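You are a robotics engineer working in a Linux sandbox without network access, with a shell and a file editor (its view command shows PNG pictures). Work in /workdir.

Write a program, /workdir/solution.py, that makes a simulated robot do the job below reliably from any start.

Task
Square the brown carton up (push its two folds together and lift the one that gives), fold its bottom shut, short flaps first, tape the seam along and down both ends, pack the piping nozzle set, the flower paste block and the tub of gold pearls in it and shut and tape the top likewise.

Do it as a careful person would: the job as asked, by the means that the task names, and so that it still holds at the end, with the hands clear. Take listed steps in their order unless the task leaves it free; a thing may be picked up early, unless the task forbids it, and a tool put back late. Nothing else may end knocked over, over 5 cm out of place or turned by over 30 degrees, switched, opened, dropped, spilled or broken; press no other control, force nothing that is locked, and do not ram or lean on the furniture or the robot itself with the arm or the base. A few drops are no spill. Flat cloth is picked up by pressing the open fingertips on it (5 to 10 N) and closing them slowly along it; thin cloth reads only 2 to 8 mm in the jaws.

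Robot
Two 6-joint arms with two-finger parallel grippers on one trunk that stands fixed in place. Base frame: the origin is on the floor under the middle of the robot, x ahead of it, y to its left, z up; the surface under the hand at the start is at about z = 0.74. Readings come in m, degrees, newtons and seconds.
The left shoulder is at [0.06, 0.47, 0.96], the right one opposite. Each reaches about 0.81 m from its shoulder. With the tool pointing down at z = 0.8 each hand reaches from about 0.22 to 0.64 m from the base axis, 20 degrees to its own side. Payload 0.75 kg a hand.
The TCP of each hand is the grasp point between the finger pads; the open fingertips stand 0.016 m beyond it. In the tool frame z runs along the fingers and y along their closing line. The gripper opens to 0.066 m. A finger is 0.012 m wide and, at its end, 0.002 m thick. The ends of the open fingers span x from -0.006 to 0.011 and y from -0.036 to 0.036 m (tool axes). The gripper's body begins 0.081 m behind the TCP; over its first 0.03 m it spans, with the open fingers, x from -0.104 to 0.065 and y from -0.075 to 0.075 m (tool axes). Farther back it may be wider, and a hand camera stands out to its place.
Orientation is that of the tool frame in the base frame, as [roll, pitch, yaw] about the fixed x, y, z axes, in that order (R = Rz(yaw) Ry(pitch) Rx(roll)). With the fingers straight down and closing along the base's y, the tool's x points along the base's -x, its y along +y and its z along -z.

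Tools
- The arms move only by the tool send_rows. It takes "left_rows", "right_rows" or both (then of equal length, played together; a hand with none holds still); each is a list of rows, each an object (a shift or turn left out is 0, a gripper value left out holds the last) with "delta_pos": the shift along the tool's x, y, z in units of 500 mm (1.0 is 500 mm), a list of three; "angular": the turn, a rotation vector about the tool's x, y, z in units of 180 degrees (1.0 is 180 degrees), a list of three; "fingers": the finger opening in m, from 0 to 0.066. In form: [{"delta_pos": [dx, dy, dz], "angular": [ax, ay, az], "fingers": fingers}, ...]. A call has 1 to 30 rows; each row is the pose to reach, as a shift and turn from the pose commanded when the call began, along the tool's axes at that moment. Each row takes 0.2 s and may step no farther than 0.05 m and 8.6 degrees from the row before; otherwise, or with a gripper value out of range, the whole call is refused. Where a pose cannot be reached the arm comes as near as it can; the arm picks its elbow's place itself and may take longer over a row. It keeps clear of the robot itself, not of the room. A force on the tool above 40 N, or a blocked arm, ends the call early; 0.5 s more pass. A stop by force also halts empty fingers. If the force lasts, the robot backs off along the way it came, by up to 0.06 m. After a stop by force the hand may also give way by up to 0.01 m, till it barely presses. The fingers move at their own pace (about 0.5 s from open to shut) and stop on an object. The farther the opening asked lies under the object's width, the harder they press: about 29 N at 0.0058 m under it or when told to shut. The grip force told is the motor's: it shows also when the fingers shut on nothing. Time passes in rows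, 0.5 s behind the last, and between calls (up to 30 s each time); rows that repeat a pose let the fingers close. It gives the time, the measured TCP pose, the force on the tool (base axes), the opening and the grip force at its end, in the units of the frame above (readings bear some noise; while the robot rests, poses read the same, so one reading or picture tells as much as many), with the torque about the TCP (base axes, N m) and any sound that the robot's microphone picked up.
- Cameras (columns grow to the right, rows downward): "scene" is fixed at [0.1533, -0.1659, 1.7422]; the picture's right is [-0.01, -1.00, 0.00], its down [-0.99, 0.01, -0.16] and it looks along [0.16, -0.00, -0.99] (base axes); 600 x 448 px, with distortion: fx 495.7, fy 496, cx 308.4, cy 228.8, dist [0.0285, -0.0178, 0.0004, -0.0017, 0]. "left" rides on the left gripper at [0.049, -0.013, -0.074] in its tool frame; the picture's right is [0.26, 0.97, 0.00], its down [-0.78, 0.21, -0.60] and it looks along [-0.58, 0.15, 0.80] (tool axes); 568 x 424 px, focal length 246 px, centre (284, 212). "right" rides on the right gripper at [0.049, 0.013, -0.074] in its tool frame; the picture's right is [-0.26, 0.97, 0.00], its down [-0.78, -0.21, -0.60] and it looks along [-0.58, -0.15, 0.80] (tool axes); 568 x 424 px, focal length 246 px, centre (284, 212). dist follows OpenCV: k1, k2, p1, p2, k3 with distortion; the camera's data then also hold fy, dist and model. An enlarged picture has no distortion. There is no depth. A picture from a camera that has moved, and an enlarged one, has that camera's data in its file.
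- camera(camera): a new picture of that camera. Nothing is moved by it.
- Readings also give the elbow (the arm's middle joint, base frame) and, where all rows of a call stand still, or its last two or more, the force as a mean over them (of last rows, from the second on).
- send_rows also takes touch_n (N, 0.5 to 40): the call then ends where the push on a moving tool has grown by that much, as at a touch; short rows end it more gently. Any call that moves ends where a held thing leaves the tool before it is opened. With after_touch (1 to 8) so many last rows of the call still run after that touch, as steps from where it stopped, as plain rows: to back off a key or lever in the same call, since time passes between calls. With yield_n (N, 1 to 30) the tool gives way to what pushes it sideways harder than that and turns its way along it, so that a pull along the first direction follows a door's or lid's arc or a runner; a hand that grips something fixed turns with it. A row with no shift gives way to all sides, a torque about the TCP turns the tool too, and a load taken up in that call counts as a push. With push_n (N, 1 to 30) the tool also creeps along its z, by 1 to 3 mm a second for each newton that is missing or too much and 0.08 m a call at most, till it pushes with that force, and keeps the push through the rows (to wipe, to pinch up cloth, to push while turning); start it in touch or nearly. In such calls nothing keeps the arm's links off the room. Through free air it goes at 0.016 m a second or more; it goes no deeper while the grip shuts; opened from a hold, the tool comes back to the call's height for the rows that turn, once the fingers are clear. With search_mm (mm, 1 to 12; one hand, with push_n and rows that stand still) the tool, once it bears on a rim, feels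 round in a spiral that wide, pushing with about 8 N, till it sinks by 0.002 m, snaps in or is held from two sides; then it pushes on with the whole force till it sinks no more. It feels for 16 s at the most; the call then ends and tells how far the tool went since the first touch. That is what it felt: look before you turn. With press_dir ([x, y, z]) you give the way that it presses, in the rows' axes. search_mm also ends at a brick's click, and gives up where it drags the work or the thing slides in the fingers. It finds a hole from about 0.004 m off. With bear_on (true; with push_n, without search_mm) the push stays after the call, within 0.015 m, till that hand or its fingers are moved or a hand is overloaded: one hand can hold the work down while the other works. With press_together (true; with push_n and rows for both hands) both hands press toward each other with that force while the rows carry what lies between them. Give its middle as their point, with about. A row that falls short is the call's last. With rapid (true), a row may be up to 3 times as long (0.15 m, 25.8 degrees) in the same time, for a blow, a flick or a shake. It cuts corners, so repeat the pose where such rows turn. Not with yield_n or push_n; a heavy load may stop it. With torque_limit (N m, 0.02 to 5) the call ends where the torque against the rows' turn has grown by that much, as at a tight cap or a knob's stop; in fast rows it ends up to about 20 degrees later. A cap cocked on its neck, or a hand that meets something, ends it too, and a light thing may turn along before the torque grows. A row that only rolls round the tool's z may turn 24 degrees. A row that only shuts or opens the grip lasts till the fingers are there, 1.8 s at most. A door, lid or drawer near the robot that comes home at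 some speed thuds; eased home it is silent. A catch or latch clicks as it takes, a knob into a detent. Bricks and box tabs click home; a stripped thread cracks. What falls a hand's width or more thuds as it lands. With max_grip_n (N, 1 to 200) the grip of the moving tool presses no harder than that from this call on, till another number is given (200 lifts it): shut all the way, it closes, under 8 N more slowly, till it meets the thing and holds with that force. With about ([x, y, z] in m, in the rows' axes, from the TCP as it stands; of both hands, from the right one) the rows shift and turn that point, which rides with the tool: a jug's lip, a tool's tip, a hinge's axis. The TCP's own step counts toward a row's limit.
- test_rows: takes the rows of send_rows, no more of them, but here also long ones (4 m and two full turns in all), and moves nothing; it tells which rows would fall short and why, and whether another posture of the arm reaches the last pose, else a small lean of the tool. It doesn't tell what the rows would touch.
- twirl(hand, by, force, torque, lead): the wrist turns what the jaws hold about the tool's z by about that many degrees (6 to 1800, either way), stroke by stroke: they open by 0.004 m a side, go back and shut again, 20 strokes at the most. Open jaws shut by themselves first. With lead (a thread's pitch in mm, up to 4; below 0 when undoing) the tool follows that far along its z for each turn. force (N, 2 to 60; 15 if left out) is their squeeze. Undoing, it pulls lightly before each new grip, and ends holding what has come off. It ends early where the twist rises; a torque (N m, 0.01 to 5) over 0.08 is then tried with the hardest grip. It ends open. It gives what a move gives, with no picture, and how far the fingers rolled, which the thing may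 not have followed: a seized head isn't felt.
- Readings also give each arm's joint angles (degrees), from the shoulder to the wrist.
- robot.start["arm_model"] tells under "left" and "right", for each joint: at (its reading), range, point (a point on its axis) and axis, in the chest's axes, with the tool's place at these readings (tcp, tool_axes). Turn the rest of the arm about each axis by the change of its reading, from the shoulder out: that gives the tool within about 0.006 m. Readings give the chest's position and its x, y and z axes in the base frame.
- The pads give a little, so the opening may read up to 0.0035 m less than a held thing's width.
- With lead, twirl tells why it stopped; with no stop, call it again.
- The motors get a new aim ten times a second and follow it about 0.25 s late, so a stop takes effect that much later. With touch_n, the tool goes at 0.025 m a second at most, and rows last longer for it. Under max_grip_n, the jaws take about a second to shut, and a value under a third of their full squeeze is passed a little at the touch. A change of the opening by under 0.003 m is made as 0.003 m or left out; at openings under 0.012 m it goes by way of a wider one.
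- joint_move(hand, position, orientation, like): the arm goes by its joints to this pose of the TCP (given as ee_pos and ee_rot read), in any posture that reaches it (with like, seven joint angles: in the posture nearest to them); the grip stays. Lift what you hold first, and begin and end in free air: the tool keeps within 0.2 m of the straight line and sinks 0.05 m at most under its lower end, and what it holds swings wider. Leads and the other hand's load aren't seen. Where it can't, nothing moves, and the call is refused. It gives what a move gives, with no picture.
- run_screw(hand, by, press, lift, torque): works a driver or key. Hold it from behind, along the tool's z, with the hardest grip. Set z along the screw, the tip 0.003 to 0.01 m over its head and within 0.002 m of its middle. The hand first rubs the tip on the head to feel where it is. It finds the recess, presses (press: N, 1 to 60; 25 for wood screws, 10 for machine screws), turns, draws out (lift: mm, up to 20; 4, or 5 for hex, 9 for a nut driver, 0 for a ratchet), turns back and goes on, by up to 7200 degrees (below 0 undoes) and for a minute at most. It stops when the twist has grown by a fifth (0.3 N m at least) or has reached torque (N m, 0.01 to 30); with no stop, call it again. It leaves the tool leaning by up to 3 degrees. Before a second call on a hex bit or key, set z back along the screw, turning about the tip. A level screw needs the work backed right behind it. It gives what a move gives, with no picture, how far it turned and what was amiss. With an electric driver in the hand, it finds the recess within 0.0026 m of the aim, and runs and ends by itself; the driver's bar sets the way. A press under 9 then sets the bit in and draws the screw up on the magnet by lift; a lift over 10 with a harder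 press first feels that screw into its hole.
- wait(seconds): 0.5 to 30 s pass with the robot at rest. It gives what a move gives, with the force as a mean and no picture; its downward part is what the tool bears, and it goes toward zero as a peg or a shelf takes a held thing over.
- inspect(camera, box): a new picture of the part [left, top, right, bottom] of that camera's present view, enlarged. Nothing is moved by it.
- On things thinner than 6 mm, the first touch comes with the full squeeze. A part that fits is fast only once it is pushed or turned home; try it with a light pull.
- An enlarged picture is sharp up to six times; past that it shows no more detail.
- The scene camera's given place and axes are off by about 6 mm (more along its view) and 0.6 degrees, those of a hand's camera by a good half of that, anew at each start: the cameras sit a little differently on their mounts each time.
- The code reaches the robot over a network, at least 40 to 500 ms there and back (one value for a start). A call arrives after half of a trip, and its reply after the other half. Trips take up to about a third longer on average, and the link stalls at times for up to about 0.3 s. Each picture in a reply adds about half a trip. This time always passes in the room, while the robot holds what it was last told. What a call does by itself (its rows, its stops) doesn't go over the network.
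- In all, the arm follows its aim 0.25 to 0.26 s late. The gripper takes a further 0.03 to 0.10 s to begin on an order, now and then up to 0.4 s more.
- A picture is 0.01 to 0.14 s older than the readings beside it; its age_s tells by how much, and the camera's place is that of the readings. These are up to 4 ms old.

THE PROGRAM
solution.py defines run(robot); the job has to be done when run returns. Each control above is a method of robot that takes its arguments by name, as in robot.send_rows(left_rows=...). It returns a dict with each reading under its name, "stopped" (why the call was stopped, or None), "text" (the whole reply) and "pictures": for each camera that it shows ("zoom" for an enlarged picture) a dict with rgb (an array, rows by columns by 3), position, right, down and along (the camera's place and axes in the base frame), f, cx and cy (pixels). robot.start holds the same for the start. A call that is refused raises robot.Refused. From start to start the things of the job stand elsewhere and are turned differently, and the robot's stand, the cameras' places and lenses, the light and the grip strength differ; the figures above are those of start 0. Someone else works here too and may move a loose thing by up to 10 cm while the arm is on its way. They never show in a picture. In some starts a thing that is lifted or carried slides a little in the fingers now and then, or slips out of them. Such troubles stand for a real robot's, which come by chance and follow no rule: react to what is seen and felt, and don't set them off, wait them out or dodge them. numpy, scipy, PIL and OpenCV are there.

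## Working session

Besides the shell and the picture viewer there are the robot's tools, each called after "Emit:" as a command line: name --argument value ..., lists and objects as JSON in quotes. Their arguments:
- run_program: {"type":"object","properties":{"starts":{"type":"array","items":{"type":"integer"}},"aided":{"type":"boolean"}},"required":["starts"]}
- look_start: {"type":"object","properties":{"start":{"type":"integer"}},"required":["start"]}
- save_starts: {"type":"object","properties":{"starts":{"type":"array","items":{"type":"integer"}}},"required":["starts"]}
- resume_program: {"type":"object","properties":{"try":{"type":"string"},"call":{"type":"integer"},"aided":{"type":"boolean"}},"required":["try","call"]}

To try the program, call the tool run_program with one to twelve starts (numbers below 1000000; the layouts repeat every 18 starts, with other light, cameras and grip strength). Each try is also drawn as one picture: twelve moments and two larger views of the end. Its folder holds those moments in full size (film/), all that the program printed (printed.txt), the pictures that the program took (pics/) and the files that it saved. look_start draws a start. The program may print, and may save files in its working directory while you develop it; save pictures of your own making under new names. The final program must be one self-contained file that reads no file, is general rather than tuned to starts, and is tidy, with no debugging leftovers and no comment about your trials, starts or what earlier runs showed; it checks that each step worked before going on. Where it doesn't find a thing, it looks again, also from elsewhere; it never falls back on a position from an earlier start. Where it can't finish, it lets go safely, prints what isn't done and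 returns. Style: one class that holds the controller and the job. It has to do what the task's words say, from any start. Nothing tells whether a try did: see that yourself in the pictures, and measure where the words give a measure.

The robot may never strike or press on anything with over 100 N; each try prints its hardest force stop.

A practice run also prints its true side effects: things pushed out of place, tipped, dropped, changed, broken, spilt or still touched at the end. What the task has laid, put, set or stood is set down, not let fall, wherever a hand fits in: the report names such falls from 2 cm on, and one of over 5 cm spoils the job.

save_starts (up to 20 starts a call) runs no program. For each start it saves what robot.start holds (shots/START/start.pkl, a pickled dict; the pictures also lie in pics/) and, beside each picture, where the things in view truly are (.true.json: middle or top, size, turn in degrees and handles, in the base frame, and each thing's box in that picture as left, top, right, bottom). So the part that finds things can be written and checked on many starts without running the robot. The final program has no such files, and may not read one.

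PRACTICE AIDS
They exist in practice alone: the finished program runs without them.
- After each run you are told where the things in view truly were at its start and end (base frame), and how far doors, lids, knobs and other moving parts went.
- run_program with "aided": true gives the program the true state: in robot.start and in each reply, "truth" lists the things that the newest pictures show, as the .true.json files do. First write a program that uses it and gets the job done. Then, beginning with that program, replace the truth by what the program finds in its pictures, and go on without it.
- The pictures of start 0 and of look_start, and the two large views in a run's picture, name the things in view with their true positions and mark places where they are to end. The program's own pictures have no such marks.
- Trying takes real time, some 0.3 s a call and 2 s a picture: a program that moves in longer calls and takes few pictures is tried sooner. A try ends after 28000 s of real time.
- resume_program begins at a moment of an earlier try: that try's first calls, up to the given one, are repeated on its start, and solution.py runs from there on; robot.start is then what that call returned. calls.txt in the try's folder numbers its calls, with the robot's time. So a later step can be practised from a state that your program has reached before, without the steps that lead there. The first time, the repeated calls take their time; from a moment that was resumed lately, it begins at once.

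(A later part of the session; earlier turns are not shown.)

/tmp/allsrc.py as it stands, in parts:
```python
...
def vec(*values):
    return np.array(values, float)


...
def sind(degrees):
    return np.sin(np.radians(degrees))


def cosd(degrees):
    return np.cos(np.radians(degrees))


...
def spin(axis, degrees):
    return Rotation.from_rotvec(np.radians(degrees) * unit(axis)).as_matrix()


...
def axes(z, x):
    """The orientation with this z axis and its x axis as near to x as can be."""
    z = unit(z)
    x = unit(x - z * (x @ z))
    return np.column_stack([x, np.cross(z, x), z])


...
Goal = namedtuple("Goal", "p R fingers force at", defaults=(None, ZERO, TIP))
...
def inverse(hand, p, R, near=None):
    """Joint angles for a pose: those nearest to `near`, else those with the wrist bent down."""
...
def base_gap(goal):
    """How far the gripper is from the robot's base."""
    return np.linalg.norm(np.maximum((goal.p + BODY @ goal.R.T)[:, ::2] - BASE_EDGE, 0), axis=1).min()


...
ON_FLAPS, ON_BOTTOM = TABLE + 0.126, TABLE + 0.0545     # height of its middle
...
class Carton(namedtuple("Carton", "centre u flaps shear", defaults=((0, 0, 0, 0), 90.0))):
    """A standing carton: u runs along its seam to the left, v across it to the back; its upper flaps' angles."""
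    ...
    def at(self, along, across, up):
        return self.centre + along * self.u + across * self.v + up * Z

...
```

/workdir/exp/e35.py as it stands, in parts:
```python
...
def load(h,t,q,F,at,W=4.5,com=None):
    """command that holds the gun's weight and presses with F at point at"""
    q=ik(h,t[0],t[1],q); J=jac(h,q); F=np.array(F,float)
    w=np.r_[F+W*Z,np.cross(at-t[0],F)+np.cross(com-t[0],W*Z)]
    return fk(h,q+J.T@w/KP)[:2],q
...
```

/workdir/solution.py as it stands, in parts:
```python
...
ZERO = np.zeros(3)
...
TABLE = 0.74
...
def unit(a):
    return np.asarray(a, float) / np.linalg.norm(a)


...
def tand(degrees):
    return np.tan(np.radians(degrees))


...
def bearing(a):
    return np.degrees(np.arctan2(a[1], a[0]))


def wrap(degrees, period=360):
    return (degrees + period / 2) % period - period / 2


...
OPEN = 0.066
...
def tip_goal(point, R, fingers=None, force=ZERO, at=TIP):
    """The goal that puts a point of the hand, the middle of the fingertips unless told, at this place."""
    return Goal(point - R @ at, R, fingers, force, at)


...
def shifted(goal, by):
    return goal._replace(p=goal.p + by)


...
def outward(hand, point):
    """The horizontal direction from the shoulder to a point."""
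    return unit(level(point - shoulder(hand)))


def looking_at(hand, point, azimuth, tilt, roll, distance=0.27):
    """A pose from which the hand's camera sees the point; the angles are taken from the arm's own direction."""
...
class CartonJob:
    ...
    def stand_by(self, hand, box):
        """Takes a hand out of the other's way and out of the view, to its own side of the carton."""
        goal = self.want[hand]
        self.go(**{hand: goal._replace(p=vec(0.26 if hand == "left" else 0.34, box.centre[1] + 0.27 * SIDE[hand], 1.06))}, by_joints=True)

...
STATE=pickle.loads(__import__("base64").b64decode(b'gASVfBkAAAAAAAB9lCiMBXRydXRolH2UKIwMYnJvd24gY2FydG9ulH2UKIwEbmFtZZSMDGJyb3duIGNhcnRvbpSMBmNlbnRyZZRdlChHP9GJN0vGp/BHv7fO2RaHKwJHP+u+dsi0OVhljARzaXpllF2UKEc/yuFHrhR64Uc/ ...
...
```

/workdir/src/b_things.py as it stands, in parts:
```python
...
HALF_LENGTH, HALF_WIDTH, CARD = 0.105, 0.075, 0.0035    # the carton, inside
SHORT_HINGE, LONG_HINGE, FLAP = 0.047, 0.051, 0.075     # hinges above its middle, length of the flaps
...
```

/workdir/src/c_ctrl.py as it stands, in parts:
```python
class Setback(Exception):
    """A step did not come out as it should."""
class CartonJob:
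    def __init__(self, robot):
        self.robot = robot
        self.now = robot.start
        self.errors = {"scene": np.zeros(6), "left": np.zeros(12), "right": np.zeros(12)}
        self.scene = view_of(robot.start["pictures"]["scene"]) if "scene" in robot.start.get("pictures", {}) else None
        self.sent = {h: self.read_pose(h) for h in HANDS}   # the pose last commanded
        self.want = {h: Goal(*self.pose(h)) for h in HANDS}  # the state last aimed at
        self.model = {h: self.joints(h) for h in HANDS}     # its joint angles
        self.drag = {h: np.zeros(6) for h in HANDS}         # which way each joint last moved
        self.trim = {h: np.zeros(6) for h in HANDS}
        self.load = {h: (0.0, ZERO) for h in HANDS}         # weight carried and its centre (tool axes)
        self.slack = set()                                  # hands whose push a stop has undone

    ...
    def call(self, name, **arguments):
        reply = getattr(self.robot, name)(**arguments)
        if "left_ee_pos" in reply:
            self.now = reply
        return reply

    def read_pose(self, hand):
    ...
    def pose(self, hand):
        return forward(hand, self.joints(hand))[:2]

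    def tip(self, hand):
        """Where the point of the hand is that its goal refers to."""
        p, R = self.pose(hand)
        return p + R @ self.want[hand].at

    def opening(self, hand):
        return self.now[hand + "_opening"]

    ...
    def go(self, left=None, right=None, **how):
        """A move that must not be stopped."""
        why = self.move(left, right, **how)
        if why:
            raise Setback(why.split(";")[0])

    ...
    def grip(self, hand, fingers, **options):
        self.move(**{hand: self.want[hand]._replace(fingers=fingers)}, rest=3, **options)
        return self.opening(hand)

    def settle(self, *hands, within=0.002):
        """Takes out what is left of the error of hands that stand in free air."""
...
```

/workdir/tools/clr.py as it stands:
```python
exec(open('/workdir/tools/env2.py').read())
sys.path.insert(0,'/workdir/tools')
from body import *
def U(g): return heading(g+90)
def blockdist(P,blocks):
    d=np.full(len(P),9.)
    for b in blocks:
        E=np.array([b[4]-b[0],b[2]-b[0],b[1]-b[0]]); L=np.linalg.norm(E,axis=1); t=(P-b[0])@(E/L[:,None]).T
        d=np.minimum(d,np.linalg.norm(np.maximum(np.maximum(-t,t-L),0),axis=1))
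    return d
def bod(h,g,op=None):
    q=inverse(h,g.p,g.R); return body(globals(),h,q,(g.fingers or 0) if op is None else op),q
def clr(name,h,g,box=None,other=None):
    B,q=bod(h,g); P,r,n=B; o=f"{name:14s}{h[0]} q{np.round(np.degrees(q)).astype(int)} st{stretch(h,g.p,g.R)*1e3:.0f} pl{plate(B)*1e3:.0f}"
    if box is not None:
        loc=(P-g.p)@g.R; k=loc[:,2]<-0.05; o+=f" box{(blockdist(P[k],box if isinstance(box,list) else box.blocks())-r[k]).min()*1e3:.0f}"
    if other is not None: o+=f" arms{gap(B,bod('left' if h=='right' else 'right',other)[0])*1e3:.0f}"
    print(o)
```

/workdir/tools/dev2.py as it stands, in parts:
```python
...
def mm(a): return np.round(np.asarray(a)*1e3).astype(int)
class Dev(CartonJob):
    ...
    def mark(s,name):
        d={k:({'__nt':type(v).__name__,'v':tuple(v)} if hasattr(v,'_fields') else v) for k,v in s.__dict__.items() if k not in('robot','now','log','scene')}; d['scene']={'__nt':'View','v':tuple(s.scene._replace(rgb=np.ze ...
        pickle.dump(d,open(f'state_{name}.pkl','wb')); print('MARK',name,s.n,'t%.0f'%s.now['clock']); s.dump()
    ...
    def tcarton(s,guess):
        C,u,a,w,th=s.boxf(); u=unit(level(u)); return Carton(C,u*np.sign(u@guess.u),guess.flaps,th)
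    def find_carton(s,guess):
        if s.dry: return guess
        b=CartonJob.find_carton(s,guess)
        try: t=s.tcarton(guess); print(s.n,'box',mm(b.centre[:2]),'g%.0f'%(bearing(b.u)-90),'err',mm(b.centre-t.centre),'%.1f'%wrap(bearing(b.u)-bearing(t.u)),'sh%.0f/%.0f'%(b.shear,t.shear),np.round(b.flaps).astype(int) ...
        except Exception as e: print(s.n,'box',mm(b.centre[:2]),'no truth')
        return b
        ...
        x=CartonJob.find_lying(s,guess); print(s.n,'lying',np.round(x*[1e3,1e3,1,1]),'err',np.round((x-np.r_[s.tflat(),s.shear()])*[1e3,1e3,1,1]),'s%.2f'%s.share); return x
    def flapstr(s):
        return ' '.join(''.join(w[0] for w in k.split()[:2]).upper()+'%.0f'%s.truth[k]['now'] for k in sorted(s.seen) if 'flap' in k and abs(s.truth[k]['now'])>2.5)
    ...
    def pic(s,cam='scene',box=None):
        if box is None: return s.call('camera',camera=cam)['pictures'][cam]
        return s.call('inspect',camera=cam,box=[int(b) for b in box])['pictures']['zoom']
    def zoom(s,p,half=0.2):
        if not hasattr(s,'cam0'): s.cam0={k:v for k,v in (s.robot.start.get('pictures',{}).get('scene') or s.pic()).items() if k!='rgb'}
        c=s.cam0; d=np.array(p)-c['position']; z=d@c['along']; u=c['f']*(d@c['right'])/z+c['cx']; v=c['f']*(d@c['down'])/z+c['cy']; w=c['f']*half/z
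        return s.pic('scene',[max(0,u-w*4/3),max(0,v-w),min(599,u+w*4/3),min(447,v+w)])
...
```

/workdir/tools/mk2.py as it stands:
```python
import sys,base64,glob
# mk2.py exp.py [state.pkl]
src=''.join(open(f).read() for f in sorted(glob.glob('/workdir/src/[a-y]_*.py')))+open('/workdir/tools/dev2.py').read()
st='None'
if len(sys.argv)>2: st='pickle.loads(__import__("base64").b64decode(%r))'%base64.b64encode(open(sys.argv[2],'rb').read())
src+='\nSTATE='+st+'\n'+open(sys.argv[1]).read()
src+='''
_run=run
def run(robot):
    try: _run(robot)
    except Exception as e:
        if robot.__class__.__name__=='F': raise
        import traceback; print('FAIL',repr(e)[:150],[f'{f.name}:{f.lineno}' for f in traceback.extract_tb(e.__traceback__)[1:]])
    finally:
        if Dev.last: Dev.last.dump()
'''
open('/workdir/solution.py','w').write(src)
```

```bash
cd /workdir
cat > /tmp/t4.py <<'E'
exec(open('/workdir/tools/clr.py').read())
st=pickle.load(open('shots/0/start.pkl','rb')); print([j['range'] for j in st['arm_model']['right']['joints']] if 'joints' in st['arm_model']['right'] else st['arm_model']['right'])
G=(vec(-0.045,-0.017,-0.003),axes(vec(sind(35),0,-cosd(35)),X))
for s in range(18):
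    T={}
    for f in glob.glob(f'shots/{s}/pics/*.true.json'):
        for t in json.load(open(f))['things']: T.setdefault(t['name'],t)
    t=T.get('red tape gun')
    if not t: continue
    o=''
    for dy in(0,6,-6):
        Rg=spin(Z,t['yaw']+dy); p=vec(*t['centre'])+Rg@G[0]; R=Rg@G[1]; o+=f"{np.round(np.degrees(inverse('right',p,R))).astype(int)} "
    print(s,o,mm(base_gap(Goal(p,R))))
ROLLER=vec(0.142,-0.053,0)
def gunR(u,al): x=u*sind(al)-Z*cosd(al); y=-u*cosd(al)-Z*sind(al); return np.column_stack([x,y,np.cross(x,y)])
for zc in(ON_FLAPS,ON_BOTTOM):
 for cx,g in((.335,55),(.335,45),(.375,55)):
  box=Carton(vec(cx,-0.04,zc),U(g)); print(zc,cx,g)
  for a,z,th in((-.17,.03,30),(-.12,-.005,35),(-.112,.085,35),(-.04,.066,10),(.095,.066,-45),(.12,0,-60),(.12,0,-30)):
    Rg=gunR(box.u,th); clr(f'{a} {z} {th}','right',Goal(box.at(a,0,z)+Rg@(G[0]-ROLLER),Rg@G[1],0.022))
E
python3 /tmp/t4.py; grep -h -i "heard" runs/037*/printed.txt | head -3; python3 -c "
import pickle
L=pickle.load(open('/workdir/runs/037_start15/log.pkl','rb')); print([k for k in L[3][3]]); print({k for l in L if isinstance(l[3],dict) for k in l[3]})"
```

```text
{'at': [41.23, 9.56, 0.0, 83.08, 0.03, 88.22, 40.91], 'range': [[-175.0, 175.0], [-104.0, 70.0], [0.0, 0.0], [2.0, 178.0], [-175.0, 175.0], [-105.0, 126.0], [-175.0, 175.0]], 'point': [[0.06, -0.47, -0.0481], [0.06, -0.47, 0.0], [0.06, -0.47, 0.0], [0.1416, -0.3985, 0.2859], [0.2919, -0.2668, 0.2767], [0.367, -0.2009, 0.2721], [0.3658, -0.2019, 0.1674]], 'axis': [[0.0, 0.0, 1.0], [-0.6591, 0.7521, 0.0], [0.0, 0.0, 0.0], [-0.6591, 0.7521, 0.0], [0.7513, 0.6584, -0.046], [-0.6591, 0.7521, 0.0005], [-0.0116, -0.0096, -0.9999]], 'slides': [False, False, False, False, False, False, False], 'tcp': [0.3648, -0.2029, 0.0724], 'tool_axes': [[-0.9999,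 -0.0048, 0.0109], [-0.0049, 0.9999, -0.0095], [-0.0108, -0.0096, -0.9999]]}
0 [-42  17 157 120  32   9] [-45  18 154 108  32  13] [-39  17 159 133  33   4]  0
1 [  1  17 159 179  31   0] [ -4  17 158 166  30   2] [   7   17  159 -168   31   -2]  0
2 [-21  19 152 147  27   9] [-25  19 150 133  27  14] [-17  18 153 161  27   5]  18
3 [ -9  19 149 149  24  11] [-12  20 147 134  25  16] [ -4  19 150 164  24   5]  41
4 [ -7  18 153 174  26   2] [-12  18 152 160  26   6] [  -2   18  153 -172   27   -2]  25
6 [-19  22 140 120  23  28] [-22  23 137 106  24  34] [-16  22 142 136  21  20]  71
7 [-26  27 127  96  22  50] [-27  28 124  85  25  54] [-23  26 129 109  18  43]  116
8 [   5   18  168 -176   41    1] [ -3  17 168 171  40  -1] [  13   17  168 -164   40    3]  0
9 [-36  20 148 114  28  20] [-38  21 145 102  29  26] [-33  19 150 128  27  15]  7
10 [ 11  18 155 169  28   2] [  7  18 153 156  27   6] [  17   18  155 -177   28   -1]  7
11 [-28  17 162 141  34   1] [-32  17 160 129  33   4] [-23  17 164 154  36  -1]  0
12 [  8  17 162 166  34   0] [  3  17 161 153  33   2] [ 15  17 163 179  35   0]  0
13 [-37  23 138  99  27  35] [-38  24 135  88  29  39] [-34  22 140 112  25  29]  43
14 [-34  19 151 108  30  18] [-35  20 147  97  31  23] [-31  18 153 121  30  13]  0
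15 [  5  20 147 150  23  11] [  1  20 146 135  24  17] [  9  19 149 165  23   5]  44
17 [-28  17 162 141  34   1] [-32  17 160 129  33   4] [-23  17 164 154  36  -1]  0
0.866 0.335 55
-0.17 0.03 30 r q[ 12  27  76  62  60 -52] st513 pl209
-0.12 -0.005 35r q[ 14  26  87  71  56 -59] st478 pl210
-0.112 0.085 35r q[ 15  20  78  63  61 -44] st505 pl221
-0.04 0.066 10r q[ 38   1  95  35  35 -32] st450 pl244
0.095 0.066 -45r q[ 96  22  77 -68  66  38] st509 pl192
0.12 0 -60    r q[103  40  70 -78  74  42] st527 pl76
0.12 0 -30    r q[ 92  18  88 -64  53  53] st474 pl158
0.866 0.335 45
-0.17 0.03 30 r q[  9  14  95  66  51 -56] st453 pl230
-0.12 -0.005 35r q[ 13  15 104  78  47 -64] st419 pl228
-0.112 0.085 35r q[ 14   8  95  65  51 -45] st451 pl237
-0.04 0.066 10r q[ 42  -4 101  18  28  -9] st428 pl247
0.095 0.066 -45r q[ 94  34  57 -66  77  34] st559 pl192
0.12 0 -60    r q[ 99  56  39 -74  84  29] st588 pl76
0.12 0 -30    r q[ 91  27  73 -62  63  52] st520 pl158
0.866 0.375 55
-0.17 0.03 30 r q[ 11  35  61  60  64 -47] st550 pl190
-0.12 -0.005 35r q[ 13  33  75  67  59 -54] st516 pl195
-0.112 0.085 35r q[ 14  28  65  61  65 -39] st540 pl205
-0.04 0.066 10r q[ 34   8  88  37  39 -35] st476 pl238
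0.095 0.066 -45r q[ 91  21  78 -68  61  37] st507 pl192
0.12 0 -60    r q[ 98  38  73 -79  70  43] st520 pl76
0.12 0 -30    r q[ 87  18  88 -64  48  50] st474 pl158
0.7945 0.335 55
-0.17 0.03 30 r q[ 12  31  82  69  56 -64] st493 pl200
-0.12 -0.005 35r q[ 14  32  91  78  53 -72] st465 pl197
-0.112 0.085 35r q[ 15  24  87  69  56 -56] st479 pl214
-0.04 0.066 10r q[ 38   5 106  51  25 -50] st412 pl241
0.095 0.066 -45r q[ 96  25  85 -73  62  51] st484 pl120
0.12 0 -60    r q[103  46  73 -80  73  52] st520 pl5
0.12 0 -30    r q[ 92  23  95 -74  49  67] st451 pl86
0.7945 0.335 45
-0.17 0.03 30 r q[  9  20 101  77  47 -71] st430 pl221
-0.12 -0.005 35r q[ 13  23 108  89  46 -81] st403 pl215
-0.112 0.085 35r q[ 14  13 103  75  47 -60] st421 pl232
-0.04 0.066 10r q[ 42   0 112  32  16 -24] st389 pl228
0.095 0.066 -45r q[ 94  36  67 -69  72  46] st536 pl120
0.12 0 -60    r q[ 99  61  44 -75  82  39] st581 pl5
0.12 0 -30    r q[ 91  31  80 -68  59  64] st499 pl86
0.7945 0.375 55
-0.17 0.03 30 r q[ 11  39  69  65  59 -58] st531 pl183
-0.12 -0.005 35r q[ 13  39  79  74  56 -66] st503 pl182
-0.112 0.085 35r q[ 14  31  75  66  59 -52] st516 pl199
-0.04 0.066 10r q[ 34  10  98  51  29 -51] st441 pl235
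0.095 0.066 -45r q[ 91  25  86 -74  57  50] st481 pl120
0.12 0 -60    r q[ 98  45  76 -83  69  52] st512 pl5
0.12 0 -30    r q[ 87  23  95 -75  44  65] st451 pl86
  !! 179 ['heard: rip']
  !! 182 ['heard: rip']
  !! 189 ['heard: rip, snap']
['stopped', 'clock', 'left_ee_pos', 'left_ee_rot', 'left_contact_force', 'left_wrist_torque', 'left_opening', 'left_finger_force', 'left_joint angles', 'left_elbow', 'right_ee_pos', 'right_ee_rot', 'right_contact_force', 'right_wrist_torque', 'right_opening', 'right_finger_force', 'right_joint angles', 'right_elbow', "left joints allow a turn about the tool's z of", "right joints allow a turn about the tool's z of", 'chest position', 'chest axes', 'heard', 'stops so far', 'truth']
{'left_contact_force', 'left_wrist_torque', 'chest position', 'right_contact_force', 'stopped', 'clock', 'chest axes', 'stops so far', 'left_elbow', 'right_elbow', 'left_joint angles', 'right_opening', 'left_ee_rot', 'left_ee_pos', 'right_ee_pos', 'left_opening', 'heard', "left joints allow a turn about the tool's z of", 'right_joint angles', 'truth', 'right_ee_rot', 'right_finger_force', "right joints allow a turn about the tool's z of", 'right_wrist_torque', 'left_finger_force'}
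```

```bash
cd /workdir && cat >> src/b_things.py <<'E'

# The tape gun, in its own axes: x from the handle to the nose, z out of its upper side as it lies.
GUN_WEIGHT, GUN_LEVEL = 5.5, TABLE + 0.029
ROLL, ROLLER, GUN_MASS, GUN_GRIP = vec(0.037, 0.009, 0), vec(0.142, -0.053, 0), vec(0.03, 0, 0), vec(-0.045, -0.017, -0.003)


def gun_grasp(gun, slant):
    """The hand on the handle of the gun as it lies at (x, y, bearing); the fingers slant towards its nose."""
    R = spin(Z, gun[2])
    return Goal(vec(*gun[:2], GUN_LEVEL) + R @ GUN_GRIP, R @ axes(vec(sind(slant), 0, -cosd(slant)), X))
E
cat > src/h_tape.py <<'E'

    # ------------------------------------------------------------ the tape

    def take_handle(self, gun, slant):
        hold = gun_grasp(gun, slant)
        self.go(right=Goal(hold.p + 0.1 * Z, hold.R, 0.05), by_joints=True)
        self.go(right=shifted(hold, 0.045 * Z), rest=1)
        self.settle("right")
        self.go(right=hold, step=0.015)
        if not 0.017 < self.grip("right", 0.0) < 0.027:
            raise Setback("the tape gun's handle is not in the jaws")
        return hold

    def leave_handle(self):
        self.load["right"] = (0.0, ZERO)
        self.grip("right", 0.05)
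        self.go(right=Goal(self.want["right"].p + 0.13 * Z, self.want["right"].R))

    def take_gun(self, gun):
        """Lifts the gun. Returns its place and axes in the tool's."""
        hold, R = self.take_handle(gun, 35), spin(Z, gun[2])
        held = hold.R.T @ (vec(*gun[:2], GUN_LEVEL) - hold.p), hold.R.T @ R
        self.load["right"] = (GUN_WEIGHT, held[0] + held[1] @ GUN_MASS)
        self.go(right=[shifted(hold, 0.08 * Z), shifted(hold, 0.26 * Z)], step=0.02)
        return held

    def put_gun(self, gun, held):
        R = spin(Z, gun[2]) @ held[1].T
        down = Goal(vec(*gun[:2], GUN_LEVEL) - R @ held[0], R)
        self.go(right=shifted(down, 0.24 * Z), by_joints=True)
        self.go(right=shifted(down, 0.03 * Z), step=0.02)
        self.go(right=[down, down._replace(force=-GUN_WEIGHT * Z, at=self.load["right"][1])], step=0.008, rest=1)
        self.want["right"] = down
        self.leave_handle()

    def bear(self, hand, goal, most=0.012):
        """Presses with the goal's force. Returns how far beyond the goal the surface was found."""
        way, beyond = unit(goal.force), 0.0
        for _ in range(3):
            self.go(**{hand: shifted(goal, beyond * way)}, step=0.006, rest=1)
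            found = np.clip((self.pose(hand)[0] - goal.p) @ way, -most, most)
            if abs(found - beyond) < 0.002:
                break
            beyond = found
        return beyond

    def hold_down(self, box, beside):
        """The left hand's press on the shut flaps: astride the seam, or beside it on the back flap."""
        if beside:
            return tip_goal(box.at(0.05, 0.056, 0.0545), axes(-Z - box.v * tand(38) - box.u * tand(20), box.u), 0.0, -14 * Z)
        return tip_goal(box.at(0.05, 0, 0.0545), axes(-Z - box.u * tand(30), box.u), OPEN, -14 * Z)

    def run_tape(self, box, held):
        """Rolls tape up the right wall, along the seam and down the left wall, and cuts it there."""
        def roller(along, up, tilt, push=0.0, press=0.0):
            nose, back = box.u * sind(tilt) - Z * cosd(tilt), -box.u * cosd(tilt) - Z * sind(tilt)
            R = np.column_stack([nose, back, np.cross(nose, back)]) @ held[1].T
            return tip_goal(box.at(along, 0, up), R, None, push * box.u - press * Z, held[0] + held[1] @ ROLLER)

        wall, top = HALF_LENGTH + CARD + 0.012, LONG_HINGE + CARD + 0.012
        self.go(right=roller(-0.16, 0.05, 30), by_joints=True, turn=6)
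        self.go(right=roller(-wall - 0.015, -0.005, 36), step=0.015, rest=1)
        self.settle("right")
        self.gunshow("near", box, held, True)
        first = -wall + self.bear("right", roller(-wall, -0.005, 36, 5.5))
        self.gunshow("wall %.0f" % (first * 1e3), box, held)
        self.go(right=roller(first, top, 36, 5.5), step=0.007)
        self.gunshow("up", box, held)
        self.go(right=[roller(first + 0.004, top + 0.018, 36, 1), roller(-0.1, top + 0.008, 27)], step=0.008)
        top -= self.bear("right", roller(-0.098, top, 25, 0, 8))
        self.gunshow("top %.0f" % (top * 1e3), box, held)
        self.go(right=[roller(-0.07, top, 15, 2, 9), roller(-0.04, top, 10, 2, 9), roller(-0.04, top, 10, 0, 9)], step=0.008)
        beside = self.hold_down(box, True)
        self.go(left=[Goal(self.want["left"].p + 0.02 * Z, self.want["left"].R), shifted(beside._replace(force=ZERO), 0.025 * Z)], step=0.02)
        self.go(left=beside, step=0.01)
        self.gunshow("mid", box, held)
        self.go(right=[roller(along, top, tilt, 2, 8.5) for along, tilt in zip(np.linspace(-0.03, 0.095, 7), np.linspace(5, -45, 7))], step=0.009)
        self.gunshow("end", box, held)
        self.go(right=[roller(0.108, top, -50, 1, 6), roller(wall + 0.006, top - 0.004, -54, 1, 2), roller(wall + 0.012, 0.05, -57),
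                       roller(wall + 0.008, 0.04, -58)], step=0.007)
        last = wall - self.bear("right", roller(wall, 0.04, -58, -5.5))
        self.gunshow("last %.0f" % (last * 1e3), box, held)
        self.go(right=roller(last, -0.003, -58, -5.5), step=0.007)
        self.gunshow("down", box, held, True)
        self.heard = ""
        for tilt in (-44, -36, -28):
            self.go(right=roller(last, -0.003, tilt, -5), turn=3)
            if "snap" in self.heard:
                break
        self.gunshow("cut", box, held)
        self.go(right=[roller(0.15, 0.0, -30), roller(0.16, 0.1, -25), roller(0.05, 0.16, -15), roller(-0.1, 0.16, 5)], step=0.022)
E
python3 - <<'E'
s=open('/workdir/src/c_ctrl.py').read()
s=s.replace('''            self.now = reply
''','''            self.now = reply
            self.heard += str(reply.get("heard") or "")
''').replace('''        self.slack = set()  ''','''        self.heard = ""
        self.slack = set()  ''')
open('/workdir/src/c_ctrl.py','w').write(s)
s=open('/workdir/tools/dev2.py').read()
s=s.replace('''    def flapstr(s):''','''    def tgun(s):
        t=s.truth['red tape gun']; return np.r_[t['centre'][:2],t['yaw']]
    def tgunpose(s,R0):
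        t=s.truth['red tape gun']; c=vec(*t['centre']); h=vec(*t['handles'][0])
        def res(w):
            Rg=Rotation.from_rotvec(w).as_matrix()@R0; x=Rg[:,0]; a=np.radians(t['yaw'])
            return np.r_[(c+Rg@vec(-0.094,-0.017,0)-h)/0.0005,(np.degrees(np.arccos(Rg[2,2]))-t['tilt'])/0.4,(x[0]*np.sin(a)-x[1]*np.cos(a))/0.008,w/0.08]
        w=least_squares(res,np.zeros(3)).x; return c,Rotation.from_rotvec(w).as_matrix()@R0,w
    def gunshow(s,what,box,held,cam=False):
        if s.dry or not s.verbose: return
        s.pic('right'); p,R=s.pose('right'); M=np.array([box.u,box.v,Z]); c,Rg,w=s.tgunpose(R@held[1]); g=s.want['right']
        try: t=s.tcarton(box); tc=mm(M@(t.centre-box.centre)),round(wrap(bearing(t.u)-bearing(box.u)))
        except Exception: t,tc=box,''
        print(s.n,what,'want',mm(M@(g.p+g.R@g.at-box.centre)),'read',mm(M@(s.tip('right')-box.centre)),'true',mm(np.array([t.u,t.v,Z])@(c+Rg@ROLLER-t.centre)),'th%.0f'%np.degrees(np.arctan2(Rg[:,0]@box.u,-Rg[2,0])),'dw',np.round(np.degrees(Rg.T@w)),'o%.1f'%(s.opening('right')*1e3),'box',*tc)
    def flapstr(s):''')
open('/workdir/tools/dev2.py','w').write(s)
E
cat > x/g5.py <<'E'
def run(robot):
    b=Dev(robot,STATE); box=b.find_carton(Carton(vec(.34,-.036,ON_FLAPS),U(55),(90,)*4)); b.pic(); gun=b.tgun()
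    b.go(left=b.hold_down(box,False)._replace(p=b.pose('left')[0]),step=0.01)
    b.go(right=looking_at('right',vec(*gun[:2],0.77),0,10,150),by_joints=True,rest=1); b.pic('right'); b.zoom(vec(*gun[:2],0.77),0.17)
    spot=vec(max(gun[0],0.42),gun[1],bearing(outward('right',vec(max(gun[0],0.42),gun[1],0)))+22); spot[2]=min(spot[2],gun[2]+20)
    b.take_handle(gun,12); b.go(right=gun_grasp(spot,12),step=0.012); b.leave_handle(); b.pic('right'); b.pic(); gun=spot if b.dry else b.tgun(); print(spot,gun)
    held=b.take_gun(gun); b.gunshow('lift',box,held); b.mark('i')
    b.run_tape(box,held); b.put_gun(gun,held); b.pic(); print(b.tgun())
    b.go(left=[Goal(b.want['left'].p+0.03*Z,b.want['left'].R),Goal(b.want['left'].p+0.08*Z+0.03*box.v,b.want['left'].R)]); b.stand_by('left',box)
    box=b.find_carton(box); b.mark('j')
    b.go(left=looking_at('left',box.at(0.1,0,0.03),0,45,0),by_joints=True); b.pic('left')
E
python3 tools/mk2.py x/g5.py runs/051_start10/state_h.pkl && sed -i 's/if not 0.017 < self.grip("right", 0.0) < 0.027:/if not 0.017 < self.grip("right", 0.0) < 0.027 and not self.dry:/' solution.py && python3 tools/dry2.py runs/051_start10 244
```

```text
dry ok, calls to 297 sim s 124>>> 251 ['take_handle:1052'] {'r LIMIT q6': -173}
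>>> 252 ['take_handle:1053'] {'r LIMIT q6': -172}
```

```bash
cd /workdir && ls && wc -l src/*.py
```

```text
exp
out
pics
runs
shots
solution.py
src
start0
tools
x
  192 src/a_geom.py
   86 src/b_things.py
  219 src/b_vision.py
   45 src/b_w_calib.py
  214 src/c_ctrl.py
   51 src/d_survey.py
   38 src/e_items.py
  105 src/f_square.py
   96 src/g_flaps.py
   91 src/h_tape.py
 1137 total
```

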